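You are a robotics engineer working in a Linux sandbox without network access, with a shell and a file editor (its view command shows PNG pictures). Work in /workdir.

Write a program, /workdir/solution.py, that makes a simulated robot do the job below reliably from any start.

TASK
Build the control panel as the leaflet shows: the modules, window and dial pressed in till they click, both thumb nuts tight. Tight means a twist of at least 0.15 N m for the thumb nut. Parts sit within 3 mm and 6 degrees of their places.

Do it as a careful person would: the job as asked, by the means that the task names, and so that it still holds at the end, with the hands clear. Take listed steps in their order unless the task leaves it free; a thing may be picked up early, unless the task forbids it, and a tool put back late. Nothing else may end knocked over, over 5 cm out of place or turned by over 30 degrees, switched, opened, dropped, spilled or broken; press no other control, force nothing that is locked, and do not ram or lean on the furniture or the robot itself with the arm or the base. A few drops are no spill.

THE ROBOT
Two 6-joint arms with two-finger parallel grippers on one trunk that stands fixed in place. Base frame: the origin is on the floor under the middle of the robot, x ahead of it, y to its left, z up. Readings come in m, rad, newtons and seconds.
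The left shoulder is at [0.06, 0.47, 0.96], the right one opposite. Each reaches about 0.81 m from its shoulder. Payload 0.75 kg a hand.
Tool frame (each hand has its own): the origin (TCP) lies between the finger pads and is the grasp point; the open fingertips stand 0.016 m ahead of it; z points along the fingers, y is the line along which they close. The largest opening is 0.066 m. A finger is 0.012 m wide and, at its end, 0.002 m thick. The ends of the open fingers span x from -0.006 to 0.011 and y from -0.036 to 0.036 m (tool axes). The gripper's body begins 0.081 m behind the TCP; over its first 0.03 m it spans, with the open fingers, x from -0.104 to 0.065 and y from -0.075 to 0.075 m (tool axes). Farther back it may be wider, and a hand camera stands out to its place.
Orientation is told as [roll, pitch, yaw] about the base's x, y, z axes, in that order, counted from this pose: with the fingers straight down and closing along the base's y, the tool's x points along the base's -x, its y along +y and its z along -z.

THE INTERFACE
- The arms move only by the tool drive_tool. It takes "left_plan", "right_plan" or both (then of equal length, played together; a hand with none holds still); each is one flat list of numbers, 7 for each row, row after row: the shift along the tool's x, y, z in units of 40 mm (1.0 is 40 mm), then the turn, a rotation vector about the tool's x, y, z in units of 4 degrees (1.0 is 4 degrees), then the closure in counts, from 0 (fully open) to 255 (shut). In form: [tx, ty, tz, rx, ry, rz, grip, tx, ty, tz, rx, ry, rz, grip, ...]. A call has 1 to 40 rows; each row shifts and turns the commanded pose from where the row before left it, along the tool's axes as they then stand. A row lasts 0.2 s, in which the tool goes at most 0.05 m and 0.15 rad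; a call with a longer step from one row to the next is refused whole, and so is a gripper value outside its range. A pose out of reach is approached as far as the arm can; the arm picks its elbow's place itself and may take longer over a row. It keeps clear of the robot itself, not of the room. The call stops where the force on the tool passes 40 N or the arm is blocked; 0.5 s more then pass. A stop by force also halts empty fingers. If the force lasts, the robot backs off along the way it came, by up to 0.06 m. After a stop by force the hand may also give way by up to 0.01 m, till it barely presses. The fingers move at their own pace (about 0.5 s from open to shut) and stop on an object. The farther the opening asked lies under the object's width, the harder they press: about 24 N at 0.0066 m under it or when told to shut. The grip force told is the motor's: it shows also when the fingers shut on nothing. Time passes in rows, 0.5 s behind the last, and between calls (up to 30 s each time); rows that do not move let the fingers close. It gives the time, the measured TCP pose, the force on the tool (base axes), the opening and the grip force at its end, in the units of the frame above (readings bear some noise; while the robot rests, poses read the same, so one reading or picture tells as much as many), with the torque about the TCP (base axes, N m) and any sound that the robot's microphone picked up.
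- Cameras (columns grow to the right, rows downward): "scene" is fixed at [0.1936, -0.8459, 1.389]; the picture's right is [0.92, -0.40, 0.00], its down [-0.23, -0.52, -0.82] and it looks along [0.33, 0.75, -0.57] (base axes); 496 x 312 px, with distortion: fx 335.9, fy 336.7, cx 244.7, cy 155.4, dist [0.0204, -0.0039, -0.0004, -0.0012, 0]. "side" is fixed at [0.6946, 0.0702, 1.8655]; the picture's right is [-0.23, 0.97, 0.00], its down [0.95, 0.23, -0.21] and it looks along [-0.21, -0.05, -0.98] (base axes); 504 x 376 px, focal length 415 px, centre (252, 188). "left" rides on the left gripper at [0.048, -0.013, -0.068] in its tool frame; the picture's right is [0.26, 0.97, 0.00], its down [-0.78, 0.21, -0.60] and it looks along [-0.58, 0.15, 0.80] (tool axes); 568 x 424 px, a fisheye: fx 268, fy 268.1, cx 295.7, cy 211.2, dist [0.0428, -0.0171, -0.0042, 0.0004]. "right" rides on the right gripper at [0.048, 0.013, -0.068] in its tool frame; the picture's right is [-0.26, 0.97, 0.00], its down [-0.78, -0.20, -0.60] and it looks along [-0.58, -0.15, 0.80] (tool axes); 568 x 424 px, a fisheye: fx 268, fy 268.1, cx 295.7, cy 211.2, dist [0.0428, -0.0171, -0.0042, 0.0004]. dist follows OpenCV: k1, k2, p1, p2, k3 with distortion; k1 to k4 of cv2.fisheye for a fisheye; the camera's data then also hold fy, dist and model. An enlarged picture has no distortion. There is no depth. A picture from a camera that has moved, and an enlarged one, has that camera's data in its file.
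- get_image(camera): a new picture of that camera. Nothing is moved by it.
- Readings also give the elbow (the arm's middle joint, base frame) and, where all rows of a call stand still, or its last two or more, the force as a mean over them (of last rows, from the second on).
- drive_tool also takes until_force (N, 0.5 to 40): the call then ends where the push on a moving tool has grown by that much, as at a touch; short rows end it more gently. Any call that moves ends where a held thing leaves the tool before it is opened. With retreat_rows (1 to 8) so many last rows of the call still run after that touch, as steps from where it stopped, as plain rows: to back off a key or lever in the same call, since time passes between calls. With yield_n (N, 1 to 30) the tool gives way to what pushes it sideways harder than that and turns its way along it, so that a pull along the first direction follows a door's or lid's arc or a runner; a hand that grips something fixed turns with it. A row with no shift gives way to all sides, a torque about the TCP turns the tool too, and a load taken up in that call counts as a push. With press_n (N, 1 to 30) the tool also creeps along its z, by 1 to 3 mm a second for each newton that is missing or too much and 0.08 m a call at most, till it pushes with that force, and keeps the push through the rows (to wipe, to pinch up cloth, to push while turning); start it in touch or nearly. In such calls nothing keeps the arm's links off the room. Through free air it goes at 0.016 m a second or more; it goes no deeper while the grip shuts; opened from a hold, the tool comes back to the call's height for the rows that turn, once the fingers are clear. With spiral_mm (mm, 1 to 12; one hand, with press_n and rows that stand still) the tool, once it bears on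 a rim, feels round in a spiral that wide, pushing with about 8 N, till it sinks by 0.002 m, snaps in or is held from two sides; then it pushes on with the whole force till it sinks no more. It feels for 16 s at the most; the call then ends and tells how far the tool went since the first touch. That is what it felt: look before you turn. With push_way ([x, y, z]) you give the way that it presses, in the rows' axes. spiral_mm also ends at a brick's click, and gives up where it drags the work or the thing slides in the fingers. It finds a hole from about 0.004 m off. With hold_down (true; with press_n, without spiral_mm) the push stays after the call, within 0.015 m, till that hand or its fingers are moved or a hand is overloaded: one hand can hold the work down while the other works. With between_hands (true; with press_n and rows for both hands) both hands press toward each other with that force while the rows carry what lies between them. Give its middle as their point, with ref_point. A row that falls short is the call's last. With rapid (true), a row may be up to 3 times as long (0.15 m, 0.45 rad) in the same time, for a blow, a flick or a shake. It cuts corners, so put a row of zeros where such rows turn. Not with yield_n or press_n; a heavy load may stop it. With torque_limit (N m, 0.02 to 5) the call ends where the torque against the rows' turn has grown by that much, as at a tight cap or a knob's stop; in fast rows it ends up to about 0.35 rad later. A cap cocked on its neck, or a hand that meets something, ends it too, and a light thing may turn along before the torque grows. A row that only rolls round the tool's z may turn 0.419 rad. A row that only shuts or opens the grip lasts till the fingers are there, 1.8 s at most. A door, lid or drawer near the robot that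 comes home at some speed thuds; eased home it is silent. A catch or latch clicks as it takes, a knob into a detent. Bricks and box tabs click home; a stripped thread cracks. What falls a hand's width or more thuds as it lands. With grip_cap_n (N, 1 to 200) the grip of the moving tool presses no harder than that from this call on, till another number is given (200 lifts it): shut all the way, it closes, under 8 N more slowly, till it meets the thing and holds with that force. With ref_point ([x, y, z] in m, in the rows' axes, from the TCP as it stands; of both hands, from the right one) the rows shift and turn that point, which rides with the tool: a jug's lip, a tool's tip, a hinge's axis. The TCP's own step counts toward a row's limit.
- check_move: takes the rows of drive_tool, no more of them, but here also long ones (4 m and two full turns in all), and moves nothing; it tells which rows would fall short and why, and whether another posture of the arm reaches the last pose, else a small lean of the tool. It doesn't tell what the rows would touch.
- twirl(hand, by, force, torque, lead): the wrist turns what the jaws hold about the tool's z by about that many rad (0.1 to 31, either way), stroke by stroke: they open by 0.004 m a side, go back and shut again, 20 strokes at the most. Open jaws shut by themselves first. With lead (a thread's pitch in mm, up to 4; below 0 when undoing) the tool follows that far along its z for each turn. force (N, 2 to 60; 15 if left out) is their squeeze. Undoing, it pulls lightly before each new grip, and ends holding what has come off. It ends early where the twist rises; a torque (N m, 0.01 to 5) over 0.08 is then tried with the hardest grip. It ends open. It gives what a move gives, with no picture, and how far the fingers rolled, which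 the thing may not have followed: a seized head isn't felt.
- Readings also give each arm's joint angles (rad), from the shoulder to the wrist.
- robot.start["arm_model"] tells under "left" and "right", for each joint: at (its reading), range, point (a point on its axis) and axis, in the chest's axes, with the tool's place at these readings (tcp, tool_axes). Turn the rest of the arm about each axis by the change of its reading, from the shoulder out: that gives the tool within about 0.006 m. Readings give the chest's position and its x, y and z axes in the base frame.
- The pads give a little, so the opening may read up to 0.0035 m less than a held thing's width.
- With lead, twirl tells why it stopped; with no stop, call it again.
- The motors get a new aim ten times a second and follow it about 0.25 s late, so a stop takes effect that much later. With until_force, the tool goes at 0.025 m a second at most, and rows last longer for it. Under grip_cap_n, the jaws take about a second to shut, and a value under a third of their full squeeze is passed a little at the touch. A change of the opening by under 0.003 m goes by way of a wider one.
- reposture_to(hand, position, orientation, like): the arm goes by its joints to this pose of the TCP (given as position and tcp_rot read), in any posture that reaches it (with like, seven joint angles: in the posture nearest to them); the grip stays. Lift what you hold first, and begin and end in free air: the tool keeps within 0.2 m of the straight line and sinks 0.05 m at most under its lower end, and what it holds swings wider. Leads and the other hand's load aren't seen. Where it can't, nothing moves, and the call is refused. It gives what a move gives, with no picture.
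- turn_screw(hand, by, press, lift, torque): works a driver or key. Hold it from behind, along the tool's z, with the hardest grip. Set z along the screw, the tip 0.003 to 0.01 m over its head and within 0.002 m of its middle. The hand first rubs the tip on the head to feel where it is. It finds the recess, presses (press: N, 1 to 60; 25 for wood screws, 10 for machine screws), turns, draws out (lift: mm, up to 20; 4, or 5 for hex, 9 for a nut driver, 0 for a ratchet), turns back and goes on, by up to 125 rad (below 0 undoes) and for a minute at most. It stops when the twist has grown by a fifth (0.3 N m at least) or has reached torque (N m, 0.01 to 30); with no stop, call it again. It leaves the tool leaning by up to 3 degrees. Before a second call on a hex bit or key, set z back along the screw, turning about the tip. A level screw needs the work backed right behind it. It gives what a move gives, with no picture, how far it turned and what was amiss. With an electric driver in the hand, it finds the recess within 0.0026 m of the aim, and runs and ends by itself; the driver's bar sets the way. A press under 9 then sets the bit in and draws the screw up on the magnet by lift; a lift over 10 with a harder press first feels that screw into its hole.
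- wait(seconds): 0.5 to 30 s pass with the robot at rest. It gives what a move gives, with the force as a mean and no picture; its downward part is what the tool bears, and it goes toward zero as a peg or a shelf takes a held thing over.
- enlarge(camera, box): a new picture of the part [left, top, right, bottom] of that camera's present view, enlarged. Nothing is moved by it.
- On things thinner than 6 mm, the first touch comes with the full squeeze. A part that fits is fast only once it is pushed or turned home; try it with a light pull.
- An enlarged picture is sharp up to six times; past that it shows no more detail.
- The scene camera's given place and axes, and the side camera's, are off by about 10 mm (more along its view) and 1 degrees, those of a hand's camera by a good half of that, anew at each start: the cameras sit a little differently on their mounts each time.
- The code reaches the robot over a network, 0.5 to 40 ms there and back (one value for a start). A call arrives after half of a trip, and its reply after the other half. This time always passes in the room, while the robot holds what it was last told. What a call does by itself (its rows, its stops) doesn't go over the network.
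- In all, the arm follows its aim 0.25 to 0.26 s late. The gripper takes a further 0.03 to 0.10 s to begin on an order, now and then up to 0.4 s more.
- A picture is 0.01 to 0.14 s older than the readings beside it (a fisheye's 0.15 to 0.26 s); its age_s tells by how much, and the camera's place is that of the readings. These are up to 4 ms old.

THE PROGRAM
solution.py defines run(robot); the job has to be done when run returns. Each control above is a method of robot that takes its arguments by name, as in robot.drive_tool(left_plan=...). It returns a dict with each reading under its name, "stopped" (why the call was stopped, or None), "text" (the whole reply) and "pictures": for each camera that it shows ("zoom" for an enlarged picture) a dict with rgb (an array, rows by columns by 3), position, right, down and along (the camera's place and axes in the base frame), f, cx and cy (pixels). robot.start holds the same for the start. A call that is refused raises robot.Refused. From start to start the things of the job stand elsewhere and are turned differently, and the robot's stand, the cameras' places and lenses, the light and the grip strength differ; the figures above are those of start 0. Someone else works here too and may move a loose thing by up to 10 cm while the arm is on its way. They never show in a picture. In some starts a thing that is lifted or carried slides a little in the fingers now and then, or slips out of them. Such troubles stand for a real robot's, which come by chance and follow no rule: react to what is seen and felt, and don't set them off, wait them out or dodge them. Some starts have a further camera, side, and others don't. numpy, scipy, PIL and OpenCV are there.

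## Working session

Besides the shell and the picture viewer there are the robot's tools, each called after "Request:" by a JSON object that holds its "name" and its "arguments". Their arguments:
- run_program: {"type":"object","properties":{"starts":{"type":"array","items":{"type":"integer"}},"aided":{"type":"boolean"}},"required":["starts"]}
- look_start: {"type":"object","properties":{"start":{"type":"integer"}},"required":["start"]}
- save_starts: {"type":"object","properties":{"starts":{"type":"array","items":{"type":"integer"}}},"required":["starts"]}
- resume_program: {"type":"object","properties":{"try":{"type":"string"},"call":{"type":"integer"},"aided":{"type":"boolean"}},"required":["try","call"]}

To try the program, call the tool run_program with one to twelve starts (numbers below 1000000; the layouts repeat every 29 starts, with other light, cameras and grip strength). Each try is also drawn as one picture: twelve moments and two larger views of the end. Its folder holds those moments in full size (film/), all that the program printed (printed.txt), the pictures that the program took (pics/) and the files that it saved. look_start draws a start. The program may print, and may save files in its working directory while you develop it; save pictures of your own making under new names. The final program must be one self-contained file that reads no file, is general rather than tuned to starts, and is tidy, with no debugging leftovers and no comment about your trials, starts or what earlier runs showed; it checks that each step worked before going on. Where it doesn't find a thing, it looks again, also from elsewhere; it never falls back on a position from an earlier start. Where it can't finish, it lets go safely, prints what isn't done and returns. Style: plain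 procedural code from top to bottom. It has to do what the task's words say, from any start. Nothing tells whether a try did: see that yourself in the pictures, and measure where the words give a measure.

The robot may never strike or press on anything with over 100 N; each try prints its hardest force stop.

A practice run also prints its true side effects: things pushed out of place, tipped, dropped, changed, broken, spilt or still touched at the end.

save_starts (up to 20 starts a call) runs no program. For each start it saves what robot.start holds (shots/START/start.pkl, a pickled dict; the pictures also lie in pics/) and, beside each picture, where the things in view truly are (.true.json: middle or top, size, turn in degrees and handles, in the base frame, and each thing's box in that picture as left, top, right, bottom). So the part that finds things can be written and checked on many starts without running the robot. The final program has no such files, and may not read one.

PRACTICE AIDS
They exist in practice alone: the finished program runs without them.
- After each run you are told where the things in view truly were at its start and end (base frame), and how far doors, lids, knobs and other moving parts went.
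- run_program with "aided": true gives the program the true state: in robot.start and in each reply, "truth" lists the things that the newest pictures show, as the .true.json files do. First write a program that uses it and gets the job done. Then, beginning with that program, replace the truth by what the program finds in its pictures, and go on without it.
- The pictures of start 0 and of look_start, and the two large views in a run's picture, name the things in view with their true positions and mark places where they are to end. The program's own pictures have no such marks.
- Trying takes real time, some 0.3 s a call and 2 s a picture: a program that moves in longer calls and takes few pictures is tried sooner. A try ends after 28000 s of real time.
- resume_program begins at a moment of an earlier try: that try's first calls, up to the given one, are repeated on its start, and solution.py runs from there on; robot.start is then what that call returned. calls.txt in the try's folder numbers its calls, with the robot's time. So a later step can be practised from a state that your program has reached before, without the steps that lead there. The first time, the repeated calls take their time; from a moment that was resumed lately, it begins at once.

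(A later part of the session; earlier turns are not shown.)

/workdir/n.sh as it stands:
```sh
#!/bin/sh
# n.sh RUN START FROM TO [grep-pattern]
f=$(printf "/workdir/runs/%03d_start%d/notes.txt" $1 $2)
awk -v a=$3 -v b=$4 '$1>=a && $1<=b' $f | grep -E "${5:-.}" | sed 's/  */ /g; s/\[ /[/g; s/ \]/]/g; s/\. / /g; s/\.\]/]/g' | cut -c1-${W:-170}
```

Request:
{"name": "run_program", "arguments": {"starts": [58,83,68,71,75,59,72,62,61,79,69,74], "aided": true}}

```text
start 58: the program ran to its end; ended at 1674 s after 1290 calls; force stops 0; side effects: none; picture: runs/032_start58/film.png
truly, at the start (base frame, m): panel housing middle [0.563, -0.037, 0.771], turned -90.0 degrees; circuit board middle [0.428, -0.032, 0.767], turned -90.0 degrees; grey push button middle [0.626, 0.17, 0.764], turned -28.0 degrees; grey push button middle [0.544, 0.382, 0.764], turned 131.0 degrees; grey push button middle [0.455, 0.277, 0.764], turned 24.0 degrees; grey push button middle [0.357, -0.049, 0.764], turned 39.0 degrees; green push button middle [0.662, 0.247, 0.764], turned -108.0 degrees; red push button middle [0.516, 0.326, 0.764], turned -27.0 degrees; light ring middle [0.507, 0.437, 0.745], turned -107.0 degrees; fascia middle [0.529, -0.285, 0.764], turned 0.0 degrees; display module middle [0.373, 0.17, 0.758], turned -44.0 degrees; selector switch middle [0.516, 0.201, 0.767], turned -139.0 degrees; relay middle [0.59, 0.329, 0.757], turned -56.0 degrees; relay middle [0.645, 0.345, 0.757], turned 70.0 degrees; coding plug middle [0.554, 0.434, 0.749], turned -11.0 degrees; buzzer middle [0.41, 0.406, 0.756], turned 9.0 degrees
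truly, at the end (base frame, m): panel housing middle [0.545, -0.3, 0.771], turned -86.0 degrees; circuit board middle [0.545, -0.3, 0.766], turned -86.0 degrees; grey push button middle [0.521, -0.305, 0.774], turned -105.0 degrees; grey push button middle [0.525, -0.361, 0.774], turned 16.0 degrees; grey push button middle [0.523, -0.333, 0.774], turned -74.0 degrees; grey push button middle [0.518, -0.278, 0.774], turned -93.0 degrees; green push button middle [0.528, -0.395, 0.774], turned 157.0 degrees; red push button middle [0.575, -0.397, 0.774], turned 129.0 degrees; fascia middle [0.545, -0.299, 0.775], turned -86.0 degrees; display module middle [0.567, -0.33, 0.768], turned -86.0 degrees; selector switch middle [0.538, -0.215, 0.777], turned -176.0 degrees; relay middle [0.562, -0.176, 0.767], turned -85.0 degrees; relay middle [0.509, -0.18, 0.767], turned 94.0 degrees; coding plug middle [0.527, -0.426, 0.767], turned -85.0 degrees; buzzer middle [0.512, -0.248, 0.766], turned 148.0 degrees; display window middle [0.568, -0.33, 0.784], turned -86.0 degrees

start 83: the program ran to its end; ended at 1903 s after 1436 calls; force stops 0; side effects: none; picture: runs/032_start83/film.png
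truly, at the start (base frame, m): panel housing middle [0.54, 0.017, 0.771], turned -86.0 degrees; circuit board middle [0.405, 0.013, 0.767], turned -86.0 degrees; grey push button middle [0.597, 0.262, 0.764], turned 166.0 degrees; grey push button middle [0.309, 0.165, 0.764], turned 151.0 degrees; grey push button middle [0.608, 0.179, 0.764], turned 130.0 degrees; grey push button middle [0.317, 0.341, 0.764], turned 163.0 degrees; green push button middle [0.62, 0.063, 0.764], turned -116.0 degrees; red push button middle [0.559, 0.196, 0.764], turned -146.0 degrees; light ring middle [0.443, 0.442, 0.754], turned 17.0 degrees; fascia middle [0.704, -0.33, 0.761], turned -136.0 degrees; display module middle [0.402, 0.384, 0.758], turned 10.0 degrees; selector switch middle [0.377, 0.311, 0.767], turned 12.0 degrees; relay middle [0.397, 0.213, 0.757], turned -161.0 degrees; relay middle [0.401, 0.48, 0.747], turned -1.0 degrees; coding plug middle [0.322, 0.203, 0.757], turned 177.0 degrees; buzzer middle [0.515, 0.362, 0.756], turned 12.0 degrees
truly, at the end (base frame, m): panel housing middle [0.506, -0.147, 0.771], turned -95.0 degrees; circuit board middle [0.506, -0.147, 0.766], turned -95.0 degrees; grey push button middle [0.479, -0.176, 0.774], turned 77.0 degrees; grey push button middle [0.481, -0.149, 0.774], turned 58.0 degrees; grey push button middle [0.484, -0.121, 0.774], turned 160.0 degrees; grey push button middle [0.476, -0.204, 0.774], turned 121.0 degrees; green push button middle [0.473, -0.238, 0.774], turned -154.0 degrees; red push button middle [0.52, -0.249, 0.774], turned 172.0 degrees; light ring middle [0.514, -0.062, 0.777], turned 26.0 degrees; fascia middle [0.506, -0.147, 0.775], turned -95.0 degrees; display module middle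 [0.523, -0.18, 0.768], turned -95.0 degrees; selector switch middle [0.514, -0.062, 0.778], turned 85.0 degrees; relay middle [0.544, -0.028, 0.767], turned -95.0 degrees; relay middle [0.49, -0.023, 0.767], turned -95.0 degrees; coding plug middle [0.467, -0.268, 0.767], turned -95.0 degrees; buzzer middle [0.482, -0.09, 0.766], turned 37.0 degrees

start 68: the program ran to its end; ended at 2279 s after 1493 calls; force stops 0; side effects: none; picture: runs/032_start68/film.png
truly, at the start (base frame, m): panel housing middle [0.557, -0.035, 0.771], turned -90.0 degrees; circuit board middle [0.422, -0.03, 0.767], turned -90.0 degrees; grey push button middle [0.47, 0.32, 0.764], turned 127.0 degrees; grey push button middle [0.638, 0.109, 0.764], turned -119.0 degrees; grey push button middle [0.666, 0.276, 0.764], turned 16.0 degrees; grey push button middle [0.348, 0.286, 0.764], turned 142.0 degrees; green push button middle [0.466, 0.367, 0.764], turned 11.0 degrees; red push button middle [0.524, 0.33, 0.764], turned 89.0 degrees; light ring middle [0.472, 0.428, 0.75], turned 174.0 degrees; fascia middle [0.522, -0.283, 0.764], turned 0.0 degrees; display module middle [0.403, 0.176, 0.758], turned 119.0 degrees; selector switch middle [0.627, 0.34, 0.767], turned 8.0 degrees; relay middle [0.559, 0.4, 0.757], turned -167.0 degrees; relay middle [0.651, 0.204, 0.757], turned 58.0 degrees; coding plug middle [0.366, 0.345, 0.757], turned 77.0 degrees; buzzer middle [0.415, 0.429, 0.747], turned 0.0 degrees
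truly, at the end (base frame, m): panel housing middle [0.521, -0.003, 0.771], turned -86.0 degrees; circuit board middle [0.521, -0.003, 0.766], turned -86.0 degrees; grey push button middle [0.5, -0.064, 0.774], turned 82.0 degrees; grey push button middle [0.494, 0.02, 0.774], turned -142.0 degrees; grey push button middle [0.496, -0.008, 0.774], turned -57.0 degrees; grey push button middle [0.498, -0.036, 0.774], turned 89.0 degrees; green push button middle [0.502, -0.098, 0.774], turned -77.0 degrees; red push button middle [0.549, -0.101, 0.774], turned 39.0 degrees; light ring middle [0.515, 0.082, 0.776], turned -160.0 degrees; fascia middle [0.521, -0.002, 0.775], turned -87.0 degrees; display module middle [0.543, -0.033, 0.768], turned -87.0 degrees; selector switch middle [0.516, 0.082, 0.777], turned 4.0 degrees; relay middle [0.486, 0.117, 0.767], turned -86.0 degrees; relay middle [0.54, 0.121, 0.767], turned 93.0 degrees; coding plug middle [0.501, -0.128, 0.767], turned -87.0 degrees; buzzer middle [0.415, 0.429, 0.747], turned 0.0 degrees

start 71: the program ran to its end; ended at 1510 s after 1098 calls; force stops 0; side effects: none; picture: runs/032_start71/film.png
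truly, at the start (base frame, m): panel housing middle [0.507, -0.106, 0.771], turned -89.0 degrees; circuit board middle [0.372, -0.102, 0.767], turned -89.0 degrees; grey push button middle [0.405, 0.162, 0.764], turned 79.0 degrees; grey push button middle [0.33, 0.315, 0.764], turned 174.0 degrees; grey push button middle [0.462, 0.387, 0.755], turned 25.0 degrees; grey push button middle [0.325, 0.283, 0.764], turned 75.0 degrees; green push button middle [0.291, 0.115, 0.764], turned 76.0 degrees; red push button middle [0.586, 0.028, 0.764], turned -105.0 degrees; light ring middle [0.531, 0.26, 0.754], turned -22.0 degrees; fascia middle [0.475, -0.354, 0.764], turned 1.0 degrees; display module middle [0.423, 0.319, 0.758], turned 7.0 degrees; selector switch middle [0.409, 0.216, 0.767], turned -135.0 degrees; relay middle [0.593, 0.172, 0.757], turned -48.0 degrees; relay middle [0.309, 0.167, 0.757], turned -119.0 degrees; coding plug middle [0.582, 0.305, 0.757], turned -64.0 degrees; buzzer middle [0.592, 0.122, 0.756], turned 48.0 degrees
truly, at the end (base frame, m): panel housing middle [0.478, -0.071, 0.771], turned -83.0 degrees; circuit board middle [0.478, -0.071, 0.766], turned -83.0 degrees; grey push button middle [0.45, -0.051, 0.774], turned 18.0 degrees; grey push button middle [0.457, -0.107, 0.774], turned 132.0 degrees; grey push button middle [0.461, -0.134, 0.774], turned -35.0 degrees; grey push button middle [0.454, -0.079, 0.774], turned -8.0 degrees; green push button middle [0.465, -0.168, 0.774], turned 42.0 degrees; red push button middle [0.513, -0.168, 0.774], turned 112.0 degrees; light ring middle [0.466, 0.012, 0.776], turned -148.0 degrees; fascia middle [0.478, -0.071, 0.775], turned -83.0 degrees; display module middle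 [0.502, -0.1, 0.768], turned -83.0 degrees; selector switch middle [0.467, 0.013, 0.777], turned -83.0 degrees; relay middle [0.489, 0.053, 0.767], turned -83.0 degrees; relay middle [0.435, 0.047, 0.767], turned 98.0 degrees; coding plug middle [0.466, -0.198, 0.767], turned -82.0 degrees; buzzer middle [0.442, -0.021, 0.766], turned 53.0 degrees

start 75: the program ran to its end; ended at 1641 s after 995 calls; force stops 1, the hardest at 40 N; side effects: none; picture: runs/032_start75/film.png
truly, at the start (base frame, m): panel housing middle [0.507, -0.185, 0.771], turned -90.0 degrees; circuit board middle [0.352, -0.184, 0.767], turned 95.0 degrees; grey push button middle [0.405, 0.219, 0.764], turned -172.0 degrees; grey push button middle [0.499, 0.261, 0.764], turned 16.0 degrees; grey push button middle [0.404, 0.059, 0.764], turned -15.0 degrees; grey push button middle [0.575, 0.073, 0.764], turned -69.0 degrees; green push button middle [0.285, 0.012, 0.764], turned -42.0 degrees; red push button middle [0.553, 0.278, 0.755], turned -19.0 degrees; light ring middle [0.512, 0.207, 0.754], turned -121.0 degrees; fascia middle [0.626, -0.536, 0.755], turned -119.0 degrees; display module middle [0.38, 0.007, 0.758], turned 15.0 degrees; selector switch middle [0.3, 0.206, 0.767], turned 124.0 degrees; relay middle [0.336, 0.126, 0.757], turned -44.0 degrees; relay middle [0.577, 0.155, 0.757], turned -98.0 degrees; coding plug middle [0.543, 0.001, 0.757], turned -49.0 degrees; buzzer middle [0.585, 0.197, 0.756], turned -119.0 degrees
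truly, at the end (base frame, m): panel housing middle [0.551, -0.163, 0.771], turned -99.0 degrees; circuit board middle [0.551, -0.163, 0.766], turned -99.0 degrees; grey push button middle [0.521, -0.191, 0.774], turned 129.0 degrees; grey push button middle [0.516, -0.218, 0.774], turned -69.0 degrees; grey push button middle [0.53, -0.135, 0.774], turned -58.0 degrees; grey push button middle [0.525, -0.163, 0.774], turned 157.0 degrees; green push button middle [0.51, -0.252, 0.774], turned 175.0 degrees; red push button middle [0.556, -0.265, 0.774], turned -111.0 degrees; light ring middle [0.585, -0.08, 0.778], turned 131.0 degrees; fascia middle [0.644, -0.158, 0.775], turned -88.0 degrees; display module middle [0.565, -0.198, 0.768], turned -99.0 degrees; selector switch middle [0.583, -0.08, 0.778], turned -40.0 degrees; relay middle [0.544, -0.038, 0.767], turned -100.0 degrees; relay middle [0.597, -0.047, 0.767], turned -99.0 degrees; coding plug middle [0.503, -0.281, 0.767], turned -99.0 degrees; buzzer middle [0.531, -0.105, 0.766], turned 90.0 degrees

start 59: the program ran to its end; ended at 2201 s after 1583 calls; force stops 0; side effects: none; picture: runs/032_start59/film.png
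truly, at the start (base frame, m): panel housing middle [0.584, -0.002, 0.771], turned 89.0 degrees; circuit board middle [0.422, -0.03, 0.767], turned -90.0 degrees; grey push button middle [0.61, 0.194, 0.764], turned 119.0 degrees; grey push button middle [0.369, 0.274, 0.764], turned -46.0 degrees; grey push button middle [0.417, 0.253, 0.764], turned 50.0 degrees; grey push button middle [0.674, 0.267, 0.764], turned -35.0 degrees; green push button middle [0.667, 0.33, 0.764], turned -112.0 degrees; red push button middle [0.339, 0.113, 0.764], turned -12.0 degrees; light ring middle [0.618, 0.306, 0.754], turned -3.0 degrees; fascia middle [0.595, -0.362, 0.755], turned -90.0 degrees; display module middle [0.588, 0.398, 0.758], turned 93.0 degrees; selector switch middle [0.474, 0.469, 0.758], turned -33.0 degrees; relay middle [0.497, 0.1, 0.757], turned -96.0 degrees; relay middle [0.398, 0.404, 0.757], turned -155.0 degrees; coding plug middle [0.487, 0.141, 0.757], turned 66.0 degrees; buzzer middle [0.475, 0.403, 0.756], turned -10.0 degrees
truly, at the end (base frame, m): panel housing middle [0.515, -0.001, 0.771], turned 92.0 degrees; circuit board middle [0.515, -0.001, 0.766], turned 92.0 degrees; grey push button middle [0.541, -0.024, 0.774], turned 84.0 degrees; grey push button middle [0.538, 0.06, 0.774], turned -151.0 degrees; grey push button middle [0.54, 0.004, 0.774], turned 124.0 degrees; grey push button middle [0.539, 0.032, 0.774], turned -89.0 degrees; green push button middle [0.537, 0.094, 0.774], turned 153.0 degrees; red push button middle [0.49, 0.099, 0.774], turned -58.0 degrees; light ring middle [0.519, -0.086, 0.776], turned -108.0 degrees; fascia middle [0.516, 0.0, 0.775], turned 92.0 degrees; display module middle [0.494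, 0.031, 0.768], turned 92.0 degrees; selector switch middle [0.518, -0.086, 0.777], turned -88.0 degrees; relay middle [0.546, -0.122, 0.767], turned 92.0 degrees; coding plug middle [0.539, 0.124, 0.767], turned 91.0 degrees; display window middle [0.748, -0.383, 0.754], turned -62.0 degrees; thumb nut middle [0.511, 0.137, 0.789], turned 62.0 degrees

start 72: the program ran to its end; ended at 1792 s after 1294 calls; force stops 0; side effects: none; picture: runs/032_start72/film.png
truly, at the start (base frame, m): panel housing middle [0.58, -0.028, 0.771], turned -91.0 degrees; circuit board middle [0.445, -0.022, 0.767], turned -91.0 degrees; grey push button middle [0.448, 0.212, 0.764], turned -47.0 degrees; grey push button middle [0.446, 0.256, 0.764], turned 42.0 degrees; grey push button middle [0.433, 0.299, 0.764], turned -43.0 degrees; grey push button middle [0.466, 0.152, 0.764], turned 5.0 degrees; green push button middle [0.461, 0.383, 0.764], turned 98.0 degrees; red push button middle [0.557, 0.388, 0.764], turned 103.0 degrees; light ring middle [0.684, 0.35, 0.754], turned 79.0 degrees; fascia middle [0.622, -0.39, 0.759], turned 94.0 degrees; display module middle [0.401, 0.167, 0.758], turned 169.0 degrees; selector switch middle [0.629, 0.413, 0.767], turned -142.0 degrees; relay middle [0.589, 0.216, 0.757], turned 93.0 degrees; relay middle [0.367, 0.303, 0.757], turned -122.0 degrees; coding plug middle [0.472, 0.418, 0.757], turned 74.0 degrees; buzzer middle [0.625, 0.315, 0.756], turned 143.0 degrees
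truly, at the end (base frame, m): panel housing middle [0.546, -0.016, 0.771], turned -86.0 degrees; circuit board middle [0.547, -0.017, 0.766], turned -86.0 degrees; grey push button middle [0.522, -0.022, 0.774], turned -130.0 degrees; grey push button middle [0.524, -0.05, 0.774], turned -23.0 degrees; grey push button middle [0.526, -0.078, 0.774], turned -98.0 degrees; grey push button middle [0.521, 0.006, 0.774], turned -35.0 degrees; green push button middle [0.527, -0.112, 0.774], turned 32.0 degrees; red push button middle [0.575, -0.115, 0.774], turned 35.0 degrees; light ring middle [0.541, 0.069, 0.776], turned 62.0 degrees; fascia middle [0.546, -0.016, 0.775], turned -87.0 degrees; display module middle [0.569, -0.047, 0.768], turned -86.0 degrees; selector switch middle [0.541, 0.068, 0.777], turned -177.0 degrees; relay middle [0.566, 0.107, 0.767], turned 94.0 degrees; relay middle [0.512, 0.103, 0.767], turned -86.0 degrees; coding plug middle [0.527, -0.142, 0.767], turned -86.0 degrees; buzzer middle [0.514, 0.035, 0.766], turned -111.0 degrees

start 62: the program ran to its end; ended at 2349 s after 1652 calls; force stops 0; side effects: none; picture: runs/032_start62/film.png
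truly, at the start (base frame, m): panel housing middle [0.572, -0.025, 0.771], turned -92.0 degrees; circuit board middle [0.437, -0.016, 0.767], turned -92.0 degrees; grey push button middle [0.366, -0.008, 0.764], turned 170.0 degrees; grey push button middle [0.369, 0.042, 0.764], turned 118.0 degrees; grey push button middle [0.661, 0.294, 0.764], turned 94.0 degrees; grey push button middle [0.459, 0.244, 0.764], turned -112.0 degrees; green push button middle [0.634, 0.177, 0.764], turned -139.0 degrees; red push button middle [0.378, 0.291, 0.764], turned -97.0 degrees; light ring middle [0.451, 0.416, 0.754], turned 132.0 degrees; fascia middle [0.666, -0.37, 0.76], turned 167.0 degrees; display module middle [0.414, 0.215, 0.758], turned -92.0 degrees; selector switch middle [0.381, 0.37, 0.767], turned -102.0 degrees; relay middle [0.611, 0.322, 0.757], turned 55.0 degrees; relay middle [0.662, 0.263, 0.757], turned 167.0 degrees; coding plug middle [0.566, 0.369, 0.757], turned 104.0 degrees; buzzer middle [0.502, 0.417, 0.756], turned 74.0 degrees
truly, at the end (base frame, m): panel housing middle [0.536, -0.036, 0.771], turned -92.0 degrees; circuit board middle [0.536, -0.036, 0.766], turned -92.0 degrees; grey push button middle [0.512, -0.011, 0.774], turned 127.0 degrees; grey push button middle [0.511, -0.039, 0.774], turned -97.0 degrees; grey push button middle [0.509, -0.095, 0.774], turned -11.0 degrees; grey push button middle [0.51, -0.067, 0.774], turned 157.0 degrees; green push button middle [0.508, -0.129, 0.774], turned 153.0 degrees; red push button middle [0.555, -0.136, 0.774], turned -168.0 degrees; light ring middle [0.54, 0.049, 0.776], turned -137.0 degrees; fascia middle [0.537, -0.035, 0.775], turned -92.0 degrees; display module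 middle [0.555, -0.069, 0.768], turned -92.0 degrees; selector switch middle [0.539, 0.049, 0.777], turned 178.0 degrees; relay middle [0.611, 0.322, 0.757], turned 55.0 degrees; relay middle [0.514, 0.087, 0.767], turned -92.0 degrees; coding plug middle [0.504, -0.159, 0.767], turned 88.0 degrees; buzzer middle [0.509, 0.019, 0.766], turned -8.0 degrees

start 61: the program ran to its end; ended at 1976 s after 1522 calls; force stops 0; side effects: none; picture: runs/032_start61/film.png
truly, at the start (base frame, m): panel housing middle [0.527, 0.202, 0.771], turned -90.0 degrees; circuit board middle [0.392, 0.206, 0.767], turned -90.0 degrees; grey push button middle [0.313, 0.589, 0.764], turned -159.0 degrees; grey push button middle [0.306, 0.548, 0.764], turned -28.0 degrees; grey push button middle [0.31, 0.372, 0.764], turned 176.0 degrees; grey push button middle [0.55, 0.624, 0.764], turned -59.0 degrees; green push button middle [0.606, 0.376, 0.764], turned -121.0 degrees; red push button middle [0.334, 0.509, 0.764], turned -179.0 degrees; light ring middle [0.575, 0.539, 0.754], turned -87.0 degrees; fascia middle [0.494, -0.046, 0.764], turned 0.0 degrees; display module middle [0.429, 0.621, 0.758], turned 82.0 degrees; selector switch middle [0.398, 0.525, 0.767], turned 101.0 degrees; relay middle [0.617, 0.201, 0.757], turned 49.0 degrees; relay middle [0.545, 0.435, 0.757], turned -136.0 degrees; coding plug middle [0.454, 0.402, 0.757], turned 165.0 degrees; buzzer middle [0.311, 0.416, 0.756], turned 149.0 degrees
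truly, at the end (base frame, m): panel housing middle [0.494, 0.238, 0.771], turned -95.0 degrees; circuit board middle [0.493, 0.239, 0.766], turned -95.0 degrees; grey push button middle [0.463, 0.181, 0.774], turned 84.0 degrees; grey push button middle [0.468, 0.237, 0.774], turned -147.0 degrees; grey push button middle [0.47, 0.265, 0.774], turned -123.0 degrees; grey push button middle [0.466, 0.209, 0.774], turned -171.0 degrees; green push button middle [0.46, 0.148, 0.774], turned 125.0 degrees; red push button middle [0.506, 0.137, 0.774], turned 39.0 degrees; light ring middle [0.501, 0.323, 0.776], turned 33.0 degrees; fascia middle [0.493, 0.239, 0.775], turned -95.0 degrees; display module middle [0.511, 0.205, 0.768], turned -95.0 degrees; selector switch middle [0.501, 0.323, 0.777], turned 85.0 degrees; relay middle [0.531, 0.358, 0.767], turned -95.0 degrees; coding plug middle [0.455, 0.118, 0.767], turned 84.0 degrees; buzzer middle [0.469, 0.295, 0.766], turned -165.0 degrees; display window middle [0.51, 0.205, 0.784], turned -95.0 degrees

start 79: the program ran to its end; ended at 1815 s after 1300 calls; force stops 0; side effects: none; picture: runs/032_start79/film.png
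truly, at the start (base frame, m): panel housing middle [0.514, -0.065, 0.771], turned -84.0 degrees; circuit board middle [0.324, -0.038, 0.767], turned 80.0 degrees; grey push button middle [0.51, 0.358, 0.764], turned -124.0 degrees; grey push button middle [0.575, 0.248, 0.764], turned 144.0 degrees; grey push button middle [0.359, 0.273, 0.764], turned -14.0 degrees; grey push button middle [0.478, 0.207, 0.764], turned 43.0 degrees; green push button middle [0.312, 0.327, 0.764], turned 111.0 degrees; red push button middle [0.336, 0.219, 0.764], turned -10.0 degrees; light ring middle [0.597, 0.298, 0.754], turned -180.0 degrees; fascia middle [0.445, -0.303, 0.764], turned 0.0 degrees; display module middle [0.306, 0.165, 0.758], turned 17.0 degrees; selector switch middle [0.321, 0.381, 0.767], turned -55.0 degrees; relay middle [0.376, 0.393, 0.757], turned -111.0 degrees; relay middle [0.452, 0.176, 0.757], turned -2.0 degrees; coding plug middle [0.417, 0.104, 0.757], turned 55.0 degrees; buzzer middle [0.456, 0.383, 0.756], turned -33.0 degrees
truly, at the end (base frame, m): panel housing middle [0.487, -0.029, 0.771], turned -87.0 degrees; circuit board middle [0.486, -0.028, 0.766], turned -87.0 degrees; grey push button middle [0.464, -0.089, 0.774], turned 171.0 degrees; grey push button middle [0.462, -0.034, 0.774], turned 114.0 degrees; grey push button middle [0.463, -0.061, 0.774], turned -102.0 degrees; grey push button middle [0.46, -0.006, 0.774], turned -8.0 degrees; green push button middle [0.465, -0.123, 0.774], turned 58.0 degrees; red push button middle [0.513, -0.127, 0.774], turned -98.0 degrees; light ring middle [0.346, -0.057, 0.766], turned 156.0 degrees; fascia middle [0.487, -0.029, 0.775], turned -87.0 degrees; display module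 middle [0.508, -0.059, 0.768], turned -87.0 degrees; selector switch middle [0.346, -0.057, 0.767], turned 79.0 degrees; relay middle [0.454, 0.092, 0.767], turned 92.0 degrees; relay middle [0.508, 0.095, 0.767], turned 92.0 degrees; coding plug middle [0.464, -0.153, 0.767], turned -87.0 degrees; buzzer middle [0.455, 0.024, 0.766], turned 30.0 degrees

start 69: the program ran to its end; ended at 2007 s after 1491 calls; force stops 0; side effects: none; picture: runs/032_start69/film.png
truly, at the start (base frame, m): panel housing middle [0.536, -0.01, 0.771], turned -93.0 degrees; circuit board middle [0.401, 0.002, 0.767], turned -93.0 degrees; grey push button middle [0.639, 0.19, 0.764], turned -85.0 degrees; grey push button middle [0.631, 0.305, 0.764], turned 93.0 degrees; grey push button middle [0.473, 0.425, 0.764], turned -47.0 degrees; grey push button middle [0.63, 0.068, 0.764], turned 100.0 degrees; green push button middle [0.546, 0.165, 0.764], turned -30.0 degrees; red push button middle [0.34, 0.282, 0.764], turned 142.0 degrees; light ring middle [0.656, 0.355, 0.754], turned -49.0 degrees; fascia middle [0.489, -0.256, 0.764], turned -3.0 degrees; display module middle [0.554, 0.449, 0.756], turned -48.0 degrees; selector switch middle [0.417, 0.306, 0.767], turned 2.0 degrees; relay middle [0.585, 0.371, 0.757], turned -14.0 degrees; relay middle [0.33, 0.114, 0.757], turned 67.0 degrees; coding plug middle [0.515, 0.325, 0.757], turned 126.0 degrees; buzzer middle [0.386, 0.429, 0.756], turned 136.0 degrees
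truly, at the end (base frame, m): panel housing middle [0.5, -0.009, 0.771], turned -96.0 degrees; circuit board middle [0.5, -0.008, 0.766], turned -96.0 degrees; grey push button middle [0.474, -0.01, 0.774], turned -175.0 degrees; grey push button middle [0.471, -0.038, 0.774], turned 8.0 degrees; grey push button middle [0.468, -0.066, 0.774], turned 149.0 degrees; grey push button middle [0.477, 0.018, 0.774], turned 39.0 degrees; green push button middle [0.464, -0.1, 0.774], turned -100.0 degrees; red push button middle [0.511, -0.111, 0.774], turned 80.0 degrees; light ring middle [0.508, 0.076, 0.777], turned -171.0 degrees; fascia middle [0.499, -0.01, 0.775], turned -96.0 degrees; display module middle [0.516, -0.042, 0.768], turned -96.0 degrees; selector switch middle [0.509, 0.076, 0.778], turned 84.0 degrees; relay middle [0.486, 0.116, 0.767], turned -96.0 degrees; relay middle [0.54, 0.11, 0.767], turned 83.0 degrees; coding plug middle [0.458, -0.129, 0.767], turned 84.0 degrees; buzzer middle [0.477, 0.048, 0.766], turned -22.0 degrees

start 74: the program ran to its end; ended at 1403 s after 1033 calls; force stops 0; side effects: none; picture: runs/032_start74/film.png
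truly, at the start (base frame, m): panel housing middle [0.525, -0.011, 0.771], turned -93.0 degrees; circuit board middle [0.373, -0.065, 0.767], turned -93.0 degrees; grey push button middle [0.619, 0.025, 0.764], turned 128.0 degrees; grey push button middle [0.422, 0.314, 0.764], turned 172.0 degrees; grey push button middle [0.612, 0.346, 0.764], turned -97.0 degrees; grey push button middle [0.427, 0.281, 0.764], turned 172.0 degrees; green push button middle [0.417, 0.393, 0.764], turned -40.0 degrees; red push button middle [0.63, 0.089, 0.764], turned 4.0 degrees; light ring middle [0.483, 0.398, 0.754], turned 45.0 degrees; fascia middle [0.632, -0.347, 0.763], turned -28.0 degrees; display module middle [0.404, 0.132, 0.758], turned -171.0 degrees; selector switch middle [0.351, 0.375, 0.767], turned -31.0 degrees; relay middle [0.403, 0.248, 0.757], turned -115.0 degrees; relay middle [0.326, 0.324, 0.757], turned 74.0 degrees; coding plug middle [0.386, 0.441, 0.757], turned 1.0 degrees; buzzer middle [0.638, 0.296, 0.756], turned 62.0 degrees
truly, at the end (base frame, m): panel housing middle [0.499, -0.006, 0.771], turned -95.0 degrees; circuit board middle [0.499, -0.006, 0.766], turned -95.0 degrees; grey push button middle [0.476, 0.02, 0.774], turned 71.0 degrees; grey push button middle [0.472, -0.036, 0.774], turned 109.0 degrees; grey push button middle [0.469, -0.063, 0.774], turned 172.0 degrees; grey push button middle [0.474, -0.008, 0.774], turned 64.0 degrees; green push button middle [0.466, -0.098, 0.774], turned -97.0 degrees; red push button middle [0.513, -0.108, 0.774], turned -114.0 degrees; light ring middle [0.507, 0.078, 0.776], turned 26.0 degrees; fascia middle [0.499, -0.007, 0.775], turned -95.0 degrees; display module middle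 [0.517, -0.04, 0.768], turned -95.0 degrees; selector switch middle [0.507, 0.079, 0.777], turned -95.0 degrees; relay middle [0.537, 0.113, 0.767], turned -96.0 degrees; relay middle [0.483, 0.118, 0.767], turned 84.0 degrees; coding plug middle [0.461, -0.127, 0.767], turned -95.0 degrees; buzzer middle [0.475, 0.05, 0.766], turned 83.0 degrees
```

```bash
cd /workdir; python3 s.py 32 | cut -c1-230
```

```text
== start 58 (layout 0) t 1670 fails 0 
   0 circuit board @70 92s picks 2 slides 2  103: doesn't go into its seat
   4 coding plug @260 208s picks 5 slides 0  
== start 59 (layout 1) t 2075 fails 2 
   0 circuit board @68 149s picks 6 slides 1  
   1 selector switch @180 128s picks 3 slides 0  P P P
   8 grey button @525 73s picks 3 slides 0  P
   13 light ring @751 253s picks 7 slides 0 FAIL ng isn't found S S S S S 867:fingers missed  878:fingers missed  889:fingers missed  900:fingers missed  911:fingers missed  S S S S S
   14 fascia @1006 88s picks 1 slides 1  S
   15 thumb nut @1048 237s picks 2 slides 0  P P 1245:something is in way
   17 dial @1418 99s picks 1 slides 0  S
   18 window @1500 0s picks 0 slides 0 FAIL ow isn't found 
== start 61 (layout 3) t 1971 fails 0 
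   13 light ring @478 653s picks 7 slides 0  624:something is in way 789:something is in way 833:something is in way 868:something is in way 943:something is in way 980:something is in way
   16 thumb nut @1196 246s picks 2 slides 0  P P 1393:stopped in row 1 (left hand): held
== start 62 (layout 4) t 2344 fails 2 
   0 circuit board @68 191s picks 3 slides 2  99: doesn't go into its seat 117:stopped in row 8 (right hand): hel S
   5 relay @363 30s picks 0 slides 0 FAIL  into its seat 366:there is no way to grip  368:there is no way to grip  370:there is no way to grip  372:there is no way to grip  374:there is no way to grip  376:there is no way to gr
   13 light ring @678 101s picks 2 slides 0 FAIL ng isn't found S S S S S S S S S S S S
   17 dial @1236 475s picks 4 slides 0  1293:pop 1294:selector switch has come loose 1353:pop 1354:selector switch has come loose 1401:pop 1470:pop 1599:pop 1603: doesn't go into its seat
   18 window @1610 99s picks 1 slides 0  S
== start 68 (layout 10) t 2274 fails 1 
   3 buzzer @198 0s picks 0 slides 0 FAIL er isn't found S S S S S S S S S S S S S S S S S S S S S S S S S S S S S S S S S S S S
   14 fascia @790 115s picks 3 slides 1  804:stopped in row 5 (right hand): hel
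   15 thumb nut @848 290s picks 1 slides 0  P P 974:something is in way P 1098:stopped in row 3 (left hand): held P
   18 window @1362 315s picks 5 slides 0  1406:something is in way 1456:something is in way
== start 69 (layout 11) t 2003 fails 0 
   13 light ring @557 280s picks 1 slides 0  595:pop 675:pop 726:pop
   15 thumb nut @771 119s picks 2 slides 0  P 863:something is in way
   17 dial @1175 370s picks 5 slides 0  1218:pop 1221:selector switch has come loose 1272:pop 1273:selector switch has come loose 1345:pop 1349:selector switch has come loose 1408:pop 1448:pop 1455:selector swi
== start 71 (layout 13) t 1506 fails 0 
   6 relay @288 69s picks 1 slides 0  334:pop
   15 thumb nut @694 115s picks 3 slides 0  P 711: isn't where it was S
   17 dial @1031 66s picks 1 slides 0  1057:pop 1063:pop 1064:selector switch has come loose
== start 72 (layout 14) t 1782 fails 1 
   0 circuit board @68 54s picks 2 slides 1  82:fingers missed 
   18 window @1176 221s picks 3 slides 0 FAIL  into its seat S 1260:fingers missed  1265:there is no way to grip  1268:there is no way to grip  1271:there is no way to grip  1274:there is no way to grip  1277:there is no way to gr
== start 74 (layout 16) t 1397 fails 0 
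   17 dial @938 91s picks 2 slides 0  982:pop 984:pop
== start 75 (layout 17) t 1623 fails 1 
   13 light ring @599 82s picks 2 slides 0  641:pop
   14 fascia @673 672s picks 12 slides 2 FAIL  into its seat 696: doesn't go into its seat 755:fingers missed  764:stopped in row 4 (right hand): hel 776:pop 779:fingers missed  S 804:fingers missed  S S S S S 936: isn't where it 
== start 79 (layout 21) t 1566 fails 1 
   15 thumb nut @746 126s picks 3 slides 0  P 767: isn't where it was S
   17 dial @894 331s picks 6 slides 0 FAIL al isn't found 939:pop 940:selector switch has come loose 1051:something is in way 1114:pop 1117:selector switch has come loose 1161:pop S S S S S
== start 83 (layout 25) t 1899 fails 0 
   17 dial @935 654s picks 6 slides 0  983:something is in way 1095:something is in way 1162:something is in way 1175:something is in way 1194:something is in way 1364:pop 1367:pop 1369:pop 1398:pop 1400:selec
```

```bash
cd /workdir; cat > t.py <<'E'
import sys,re,glob
for d in sorted(glob.glob('runs/%03d_*'%int(sys.argv[1])),key=lambda d:int(d.split('start')[1])):
    T={};tries={};cur=None;snd={}
    for l in open(d+'/notes.txt'):
        m=re.match(r'(\d+) STEP (\d+) .* t=(\d+)',l)
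        if m: cur=int(m.group(2)); T.setdefault(cur,int(m.group(3)))
        if re.match(r'\d+ +try ',l): tries[cur]=tries.get(cur,0)+1
        m=re.match(r'\d+ (DONE|GIVE UP)(.*)',l)
        if m: snd[cur]='!' if m.group(1)!='DONE' else ''.join(w[0] for w in re.findall("'(\w+)'",m.group(2))).replace('ds','')
    k=sorted(T); s=int(d.split('start')[1]); print('%d/%d'%(s,s%29),' '.join('%d:%s%s%s'%(a,T[b]-T[a] if b else '','x%d'%tries[a] if tries.get(a,0)>1 else '',snd.get(a,'?')) for a,b in zip(k,k[1:]+[0])))
E
python3 t.py 32; W=130 ./n.sh 32 61 478 800 | grep -v "approach\|down\|panel" | head -60
```

```text
58/0 0:98 1:73 2:54 3:34 4:208x4 5:68x3 6:50 7:53 8:67 9:64 10:71 11:65 12:61 13:63 14:48 15:242 16:136 17:43s 18:
59/1 0:152 1:128 2:59 3:52 4:41 5:52 6:59 7:60 8:95 9:61 10:36 11:55 12:33 13:402! 14:93 15:263 16:178 17:119s 18:!
61/3 0:39 1:35 2:52 3:32 4:24 5:46 6:28 7:33 8:32 9:43 10:45 11:43 12:47 13:667x28 14:66 15:175 16:270 17:90s 18:
62/4 0:193 1:77 2:54 3:55 4:55 5:32! 6:41 7:35 8:50 9:69 10:60 11:63 12:61 13:316x4! 14:52 15:230 16:190 17:475x15pspsps 18:
68/10 0:40 1:76 2:59 3:361! 4:55 5:38 6:38 7:39 8:41 9:61 10:68 11:70 12:70 13:54 14:121 15:327 16:216x3 17:89s 18:x3
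69/11 0:40 1:52 2:59 3:39 4:54 5:33 6:35 7:42 8:42 9:58 10:68 11:62 12:58 13:302x6pspsps 14:47 15:246 16:222 17:370x6psp 18:
71/13 0:38 1:36 2:55 3:53 4:55 5:62 6:90x3ps 7:58 8:65 9:61 10:62 11:37 12:66 13:39 14:54 15:256 16:177 17:66x2psp 18:
72/14 0:58 1:74 2:59 3:52 4:50 5:262x12 6:27 7:37 8:41 9:60 10:54 11:61 12:60 13:32 14:70 15:185 16:163 17:79s 18:!
74/16 0:47 1:56 2:58 3:34 4:48 5:33 6:28 7:32 8:39 9:63 10:68 11:62 12:67 13:36 14:72 15:214 16:165 17:91x2psps 18:
75/17 0:57 1:62 2:27 3:61 4:73 5:57 6:51 7:32 8:67 9:62 10:65 11:35 12:56 13:103x3ps 14:!
79/21 0:49 1:62 2:57 3:39 4:52 5:57 6:59 7:58 8:67 9:67 10:70 11:64 12:68 13:66x2 14:52 15:151 16:58 17:x8!
83/25 0:43 1:69 2:50 3:27 4:51 5:36 6:37 7:42 8:34 9:30 10:56 11:39 12:58 13:44 14:46 15:201 16:205 17:654x21pspspsp 18:
478 seated? [-1 0.3 0.1] [0.5 1.2 2.6]
478 DONE red button []
478 STEP 13 light ring 0 call 478 t=644 cpu=101
480 examine light ring left 0.84 [-0.2 0.1 -0.1] tilt 0.19 foot -0.60
480 plan left 0.23 lean 0.19 width 40.00 stretch 519.07
482 hover 0.81 [-0.4 -0.8 -0.1 -0.2 0.2 -0.3]
487 gap 38.90 40.00
489 hold 0.73 [3.4 0 -1.5 -0 0.3 0]
489 seat cost 0.00 detour 2.68
491 hold 0.79 [0.1 -0 0.1 0.1 0.6 -0]
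508 try light ring 0.50 0 lean 0 -0.93 []
521 try light ring 2.20 0 lean 0 0.14 []
535 try light ring -1.20 0 lean 0 0.67 []
536 TRUE light ring [-82 -3] foot 46.00 yaw 77.00 tilt 1 housing [0.524, 0.2] -90.00
539 hold 0.79 [-0 -0 0 0.1 -0 -0]
554 try light ring 0.50 0 lean 0 3.06 []
568 try light ring 1.20 1.70 lean 0 5.37 []
578 try light ring 1.20 -1.70 lean 0 4.08 []
594 try light ring 3.70 0 lean 0 3.92 []
595 TRUE light ring [-83 -8] foot 49.00 yaw 77.00 tilt 1 housing [0.524, 0.2] -90.00
598 hold 0.79 [-0 -0 0.1 0.1 -0.1 -0]
609 try light ring -0.70 1.70 lean 0 6.63 []
621 try light ring -0.70 -1.70 lean 0 9.40 []
624 TROUBLE something is in the way
631 STEP 13 light ring 1 call 631 t=838 cpu=104
633 examine light ring left 0.87 [0.5 -1.3 -5.3] tilt 0.12 foot 0.69
633 plan left 0.33 lean 0.12 width 40.00 stretch 420.55
635 hover 0.85 [-0.7 -0.4 -0.3 0.1 -0.1 0.2]
642 gap 37.90 40.00
644 hold 0.71 [2.2 -0 3.4 0.2 0.3 -0]
644 hold 0.71 [2.2 -0 3.4 0.2 0.3 -0]
644 seat cost 0.00 detour 2.84
646 hold 0.76 [0.1 0 -0 -0 0.2 0]
659 try light ring 0.50 0 lean 0 6.70 []
676 try light ring 2.20 0 lean 0 4.21 []
686 try light ring -1.20 0 lean 0 5.90 []
687 TRUE light ring [-84 -4] foot 51.00 yaw 179.00 tilt 1 housing [0.524, 0.2] -90.00
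690 hold 0.75 [0 0 0 -0 0.1 0]
701 try light ring 0.50 0 lean 0 5.57 []
713 try light ring 1.20 1.70 lean 0 7.14 []
723 try light ring 1.20 -1.70 lean 0 6.86 []
735 try light ring 3.70 0 lean 0 8.08 []
736 TRUE light ring [-84 -8] foot 53.00 yaw 179.00 tilt 1 housing [0.524, 0.2] -90.00
739 hold 0.76 [0 0 0 -0 -0 -0]
752 try light ring -0.70 1.70 lean 0 3.46 []
762 try light ring -0.70 -1.70 lean 0 6.05 []
772 try light ring -2.70 0 lean 0 8.32 []
785 try light ring 3 1.70 lean 0 5.57 []
789 TROUBLE something is in the way
796 STEP 13 light ring 2 call 796 t=1037 cpu=107
798 examine light ring left 0.87 [-0.3 -0.2 -3.6] tilt 0.20 foot 0.28
798 plan left 0.05 lean 0.20 width 40.00 stretch 336.08
800 hover 0.83 [-0.1 -0.3 -0.1 -0 0.4 -0.1]/workdir/t.py:9: SyntaxWarning: invalid escape sequence '\w'
  if m: snd[cur]='!' if m.group(1)!='DONE' else ''.join(w[0] for w in re.findall("'(\w+)'",m.group(2))).replace('ds','')
```

```bash
cd /workdir; sed -i 's/findall("/findall(r"/' t.py; W=130 ./n.sh 32 61 491 570 | head -75
```

```text
491 hold 0.79 [0.1 -0 0.1 0.1 0.6 -0]
492 panel 0.86 [0.6 -0.3 -0.5 0.2 0 0]
494 approach [1 1.1 -1.2] [-7 -2 -10 -5 3 7]
495 approach [0.3 0.4 -0.6] [-6 -7 -19 -4 -0 6]
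496 down 0 [0.7 -0.8 4]
497 down 1 [-1.3 -3.2 4.1]
498 down 2 [-2.9 -2.9 3.4]
499 down 0 [-1.4 -2.5 3.4]
500 down 1 [-1.6 -3.1 2]
501 down 0 [-0.3 -1.4 1.6]
502 down 1 [-1.3 -2.3 0.9]
503 down 0 [-1.4 -0.2 0.9]
504 down 1 [-0.7 -1 -0.2]
505 down 0 [-0.2 -0.2 -1.1]
506 down 0 [-0.1 -0.1 -1.2]
507 down 1 [-0 -0.5 -0.7]
508 down 2 [-0.4 -0.3 -0.9]
508 try light ring 0.50 0 lean 0 -0.93 []
510 approach [1.1 2.1 -1.5] [-9 -2 -8 -3 1 -4]
511 approach [0.7 1.1 -2.2] [-8 -2 -21 -3 -1 -4]
512 approach [-0.9 1.7 -2.3] [-8 -4 -17 -2 -1 1]
513 approach [0.1 1.5 -1.8] [-7 -5 -3 -2 -0 -3]
514 approach [0.3 1.1 -1.4] [-6 -4 -4 -5 -3 5]
515 down 0 [-2.3 0.4 4.7]
516 down 1 [-5.1 -1.5 1.8]
517 down 0 [-3.6 -0.9 1.9]
518 down 1 [-5 -2.1 0.2]
519 down 0 [-4.3 0.1 0.2]
520 down 1 [-4 -2.4 0.1]
521 down 2 [-4.1 -0.3 0.1]
521 try light ring 2.20 0 lean 0 0.14 []
523 approach [2.8 0.6 -1.1] [-7 2 -19 -5 6 -7]
524 approach [1 0.5 -2.1] [-8 0 -27 -0 3 -9]
525 approach [0.6 1.8 -2] [-8 -0 -25 0 7 -7]
526 approach [0.2 1.8 -1.9] [-8 -1 -24 -4 8 -7]
527 approach [0.3 1.8 -1.9] [-8 -2 -23 -5 7 -7]
529 down 0 [1 -2.2 5.2]
530 down 1 [-2.6 -1.9 2.2]
531 down 0 [-0.4 -2 2.5]
532 down 1 [-1.5 -1.9 0.9]
533 down 0 [-1 -1.7 0.9]
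534 down 1 [-0.9 -3 0.8]
535 down 2 [-2 -1.4 0.7]
535 try light ring -1.20 0 lean 0 0.67 []
536 TRUE light ring [-82 -3] foot 46.00 yaw 77.00 tilt 1 housing [0.524, 0.2] -90.00
539 hold 0.79 [-0 -0 0 0.1 -0 -0]
540 panel 0.84 [0.2 0.2 0.1 0.1 -0.1 0]
542 approach [0.8 -0.2 -2.8] [-2 1 -11 -5 -0 1]
543 approach [0.7 0.1 -2.6] [5 -1 -21 -5 -2 8]
544 approach [-1.5 1 -2.6] [3 -2 -20 -5 3 10]
545 approach [-0 0.6 -2.5] [1 -2 -20 -3 1 0]
546 approach [-0.1 0.8 -2.4] [-6 -3 -19 -3 -3 -10]
548 down 0 [-0.3 -0.5 5.9]
549 down 1 [-4.3 -2.6 2.3]
550 down 0 [-2.4 -0.4 2.9]
551 down 1 [-4.3 -1.9 1.5]
552 down 0 [-2.1 -1.5 2.3]
553 down 1 [-2.1 -2.6 3.3]
554 down 2 [-5.4 -0.3 3.1]
554 try light ring 0.50 0 lean 0 3.06 []
556 approach [5.9 -0.2 2.3] [-2 -1 -25 -3 3 4]
557 approach [1.4 1.4 -1.8] [-9 -2 -25 -3 -1 -1]
558 approach [0.5 1.9 -2] [-9 -2 -22 -3 -1 -5]
559 approach [0 1.3 -1.8] [-9 -3 -20 2 3 -7]
560 approach [-0.4 2 -1.8] [-8 -3 -20 -0 6 -4]
562 down 0 [-2.4 -2.8 5.2]
563 down 1 [-4.4 -1.9 3.6]
564 down 0 [-2.9 -1.6 5.2]
565 down 1 [-4.2 -3.2 4.1]
566 down 0 [-3.1 -2.8 4.9]
567 down 1 [-3.3 -4.1 5.3]
568 down 2 [-5 -3 5.4]
568 try light ring 1.20 1.70 lean 0 5.37 []
570 approach [1.6 -0.3 -2.5] [-5 5 -19 -3 7 -5]
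```

```bash
cd /workdir; W=110 ./n.sh 32 71 1040 1072 | grep -v "approach"; echo; W=110 ./n.sh 32 69 1205 1460 | grep -v "approach\|press\|panel\|examine\|mark\|gap\|seat cost\|plan\|hover" | head -90
```

```text
1042 mark 0.69 0
1042 hold 0.71 [0.1 0 -0 0 0.1 -0]
1042 mark 0.69 0
1042 hold 0.71 [0.1 0 -0 0 0.1 -0]
1043 panel 0.97 [-0.6 -2.8 -0.8 0.3 -0.1 -0.9]
1050 down 0 [1.1 0.5 2.8]
1051 down 1 [-1.4 -0.9 -0.4]
1052 down 0 [-0.6 0.1 -0]
1053 down 1 [-1.2 -0.8 -1]
1054 down 0 [-1.2 -0.8 -1]
1055 down 1 [-0.5 -1.4 -1.4]
1056 down 2 [-0.5 -1.4 -1.5]
1056 try dial 0.50 0 lean 20 -1.46 []
1057 TEXT heard: pop
1060 down 0 [-2.5 -3.3 0]
1061 down 0 [-1.9 -2.6 0]
1062 TEXT heard: snap
1062 down 1 [-1.6 -2.2 -0.3]
1063 TEXT heard: pop
1063 down 2 [-2.5 -2 -0.5]
1063 try dial 2.20 0 lean 20 -0.55 ['pop', 'snap', 'pop']
1064 TROUBLE the selector switch has come loose
1068 set down [-0.2 -0.1 0.7 0.1 -0 0.3]
1072 STEP 17 dial 1 call 1072 t=1470 cpu=132
1072 DONE dial ['pop', 'snap', 'pop']
1072 STEP 18 window 0 call 1072 t=1470 cpu=132

1208 down 0 [-0.4 0.3 3.3]
1209 down 1 [-0.4 1.1 1.8]
1210 down 0 [0.4 -0 2.2]
1211 down 1 [-0.2 0.5 -0]
1212 down 0 [-1.3 1.3 0.3]
1213 down 1 [-0 0.3 -1]
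1214 down 0 [0.7 -0.2 -1.1]
1215 down 1 [1.3 0.3 -2.2]
1216 down 0 [1.2 0.5 -2]
1217 down 1 [1.9 0.6 -2.3]
1218 TEXT heard: pop
1218 down 2 [2.3 1.1 -3.6]
1219 down 0 [2.8 0.6 -3.1]
1220 down 1 [3 1.4 -7.1]
1220 try dial 0.50 0 lean 10 -7.05 ['pop']
1221 TROUBLE the selector switch has come loose
1225 set down [0.8 0.9 0.9 0.6 -0.2 0.1]
1228 STEP 17 dial 2 call 1228 t=1678 cpu=132
1230 tap selector switch 0.20
1247 TEXT heard: snap
1260 hold 0.86 [-0.3 -0.2 -0.2 0.9 0.8 -0.2]
1262 hold 0.90 [-0 -0.1 0.2 0.2 -0 -0]
1266 down 0 [-1.6 0.3 1.8]
1267 down 0 [-1 -0 2.2]
1268 down 1 [-0.7 0.8 0.6]
1269 down 0 [0.9 0.5 -0.2]
1270 down 0 [-0 0.9 -0.3]
1271 down 1 [1 0.7 -2.9]
1272 TEXT heard: pop
1272 down 0 [-1.1 2.4 -7.6]
1272 try dial 0.50 0 lean 10 -7.59 ['pop']
1273 TROUBLE the selector switch has come loose
1277 set down [1.4 0.5 0.9 0.9 -0.3 0.2]
1280 STEP 17 dial 3 call 1280 t=1734 cpu=134
1282 tap selector switch 0.20
1305 TEXT heard: snap
1316 hold 0.80 [-0.5 -0 -0.4 -0.3 0.4 -1]
1318 hold 0.90 [-0 0 0.2 0.1 -0 1]
1327 down 0 [0.4 1 6.5]
1328 down 1 [-0.1 1.4 5]
1329 down 0 [-0.1 0.9 4]
1330 down 0 [-0.1 1 4.2]
1331 down 1 [1.4 1.9 3.7]
1332 down 2 [1 0.3 1.3]
1333 down 0 [0.7 0.3 2.1]
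1334 down 1 [0.9 0 0.8]
1335 down 0 [0.1 0.1 1.1]
1336 down 1 [1.4 0.5 0.2]
1337 down 0 [1.3 0.3 0.3]
1338 down 1 [1.2 0.8 0.2]
1339 down 2 [0.2 -0.7 -1]
1340 down 0 [-0.3 0.8 -0.7]
1341 down 1 [0.8 0.6 -1.5]
1342 down 0 [0.6 0.6 -1.3]
1343 down 1 [0.9 0.8 -1]
1344 down 2 [0.9 0.6 -2.1]
1345 TEXT heard: pop
1345 down 0 [-0.7 1.6 -0.8]
1346 down 1 [1.1 1 -3.6]
1347 down 0 [-0 1.8 -2.7]
1348 down 1 [0.3 1.9 -5.9]
1348 try dial 0.50 0 lean 10 -5.92 ['pop']
1349 TROUBLE the selector switch has come loose
1353 set down [1 1.5 1.3 1.1 -0.1 -0]
1356 STEP 17 dial 4 call 1356 t=1827 cpu=137
1358 tap selector switch 0.20
1378 TEXT heard: snap
1389 hold 0.90 [1.9 -0.1 0 0.3 1.3 -2.1]
1391 hold 0.76 [0.1 0 0.1 -0.1 0 0]
1399 down 0 [-1.2 3 3.1]
1400 down 1 [-1.9 1.3 2.5]
1401 down 2 [-2.2 1 -0.1]
1402 down 0 [-2.8 1.4 -0]
1403 down 1 [-1.1 1 -0.4]
1404 down 2 [-0.8 1.3 -1.6]
1405 down 0 [-0.9 1.3 -1.4]
1406 down 1 [-1.2 0.6 -1.2]
1407 down 2 [-0.3 0.9 -1.8]
1407 try dial 0.50 0 lean 11 -1.81 []
1408 TEXT heard: pop
1415 down 0 [-2.8 2.1 5.3]
1416 down 1 [-1.8 1.2 6.2]
1417 down 2 [-2.6 2.8 5.1]
1418 down 0 [-2.9 2.9 5.3]
1419 down 1 [-2.4 3.1 3.3]
1420 down 0 [-4.3 4.7 1.3]
1421 down 0 [-3.5 3.8 0.8]
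1422 down 1 [-2.7 3 1.3]
1423 TEXT heard: snap
1423 down 2 [-2.3 2.3 0.1]
```

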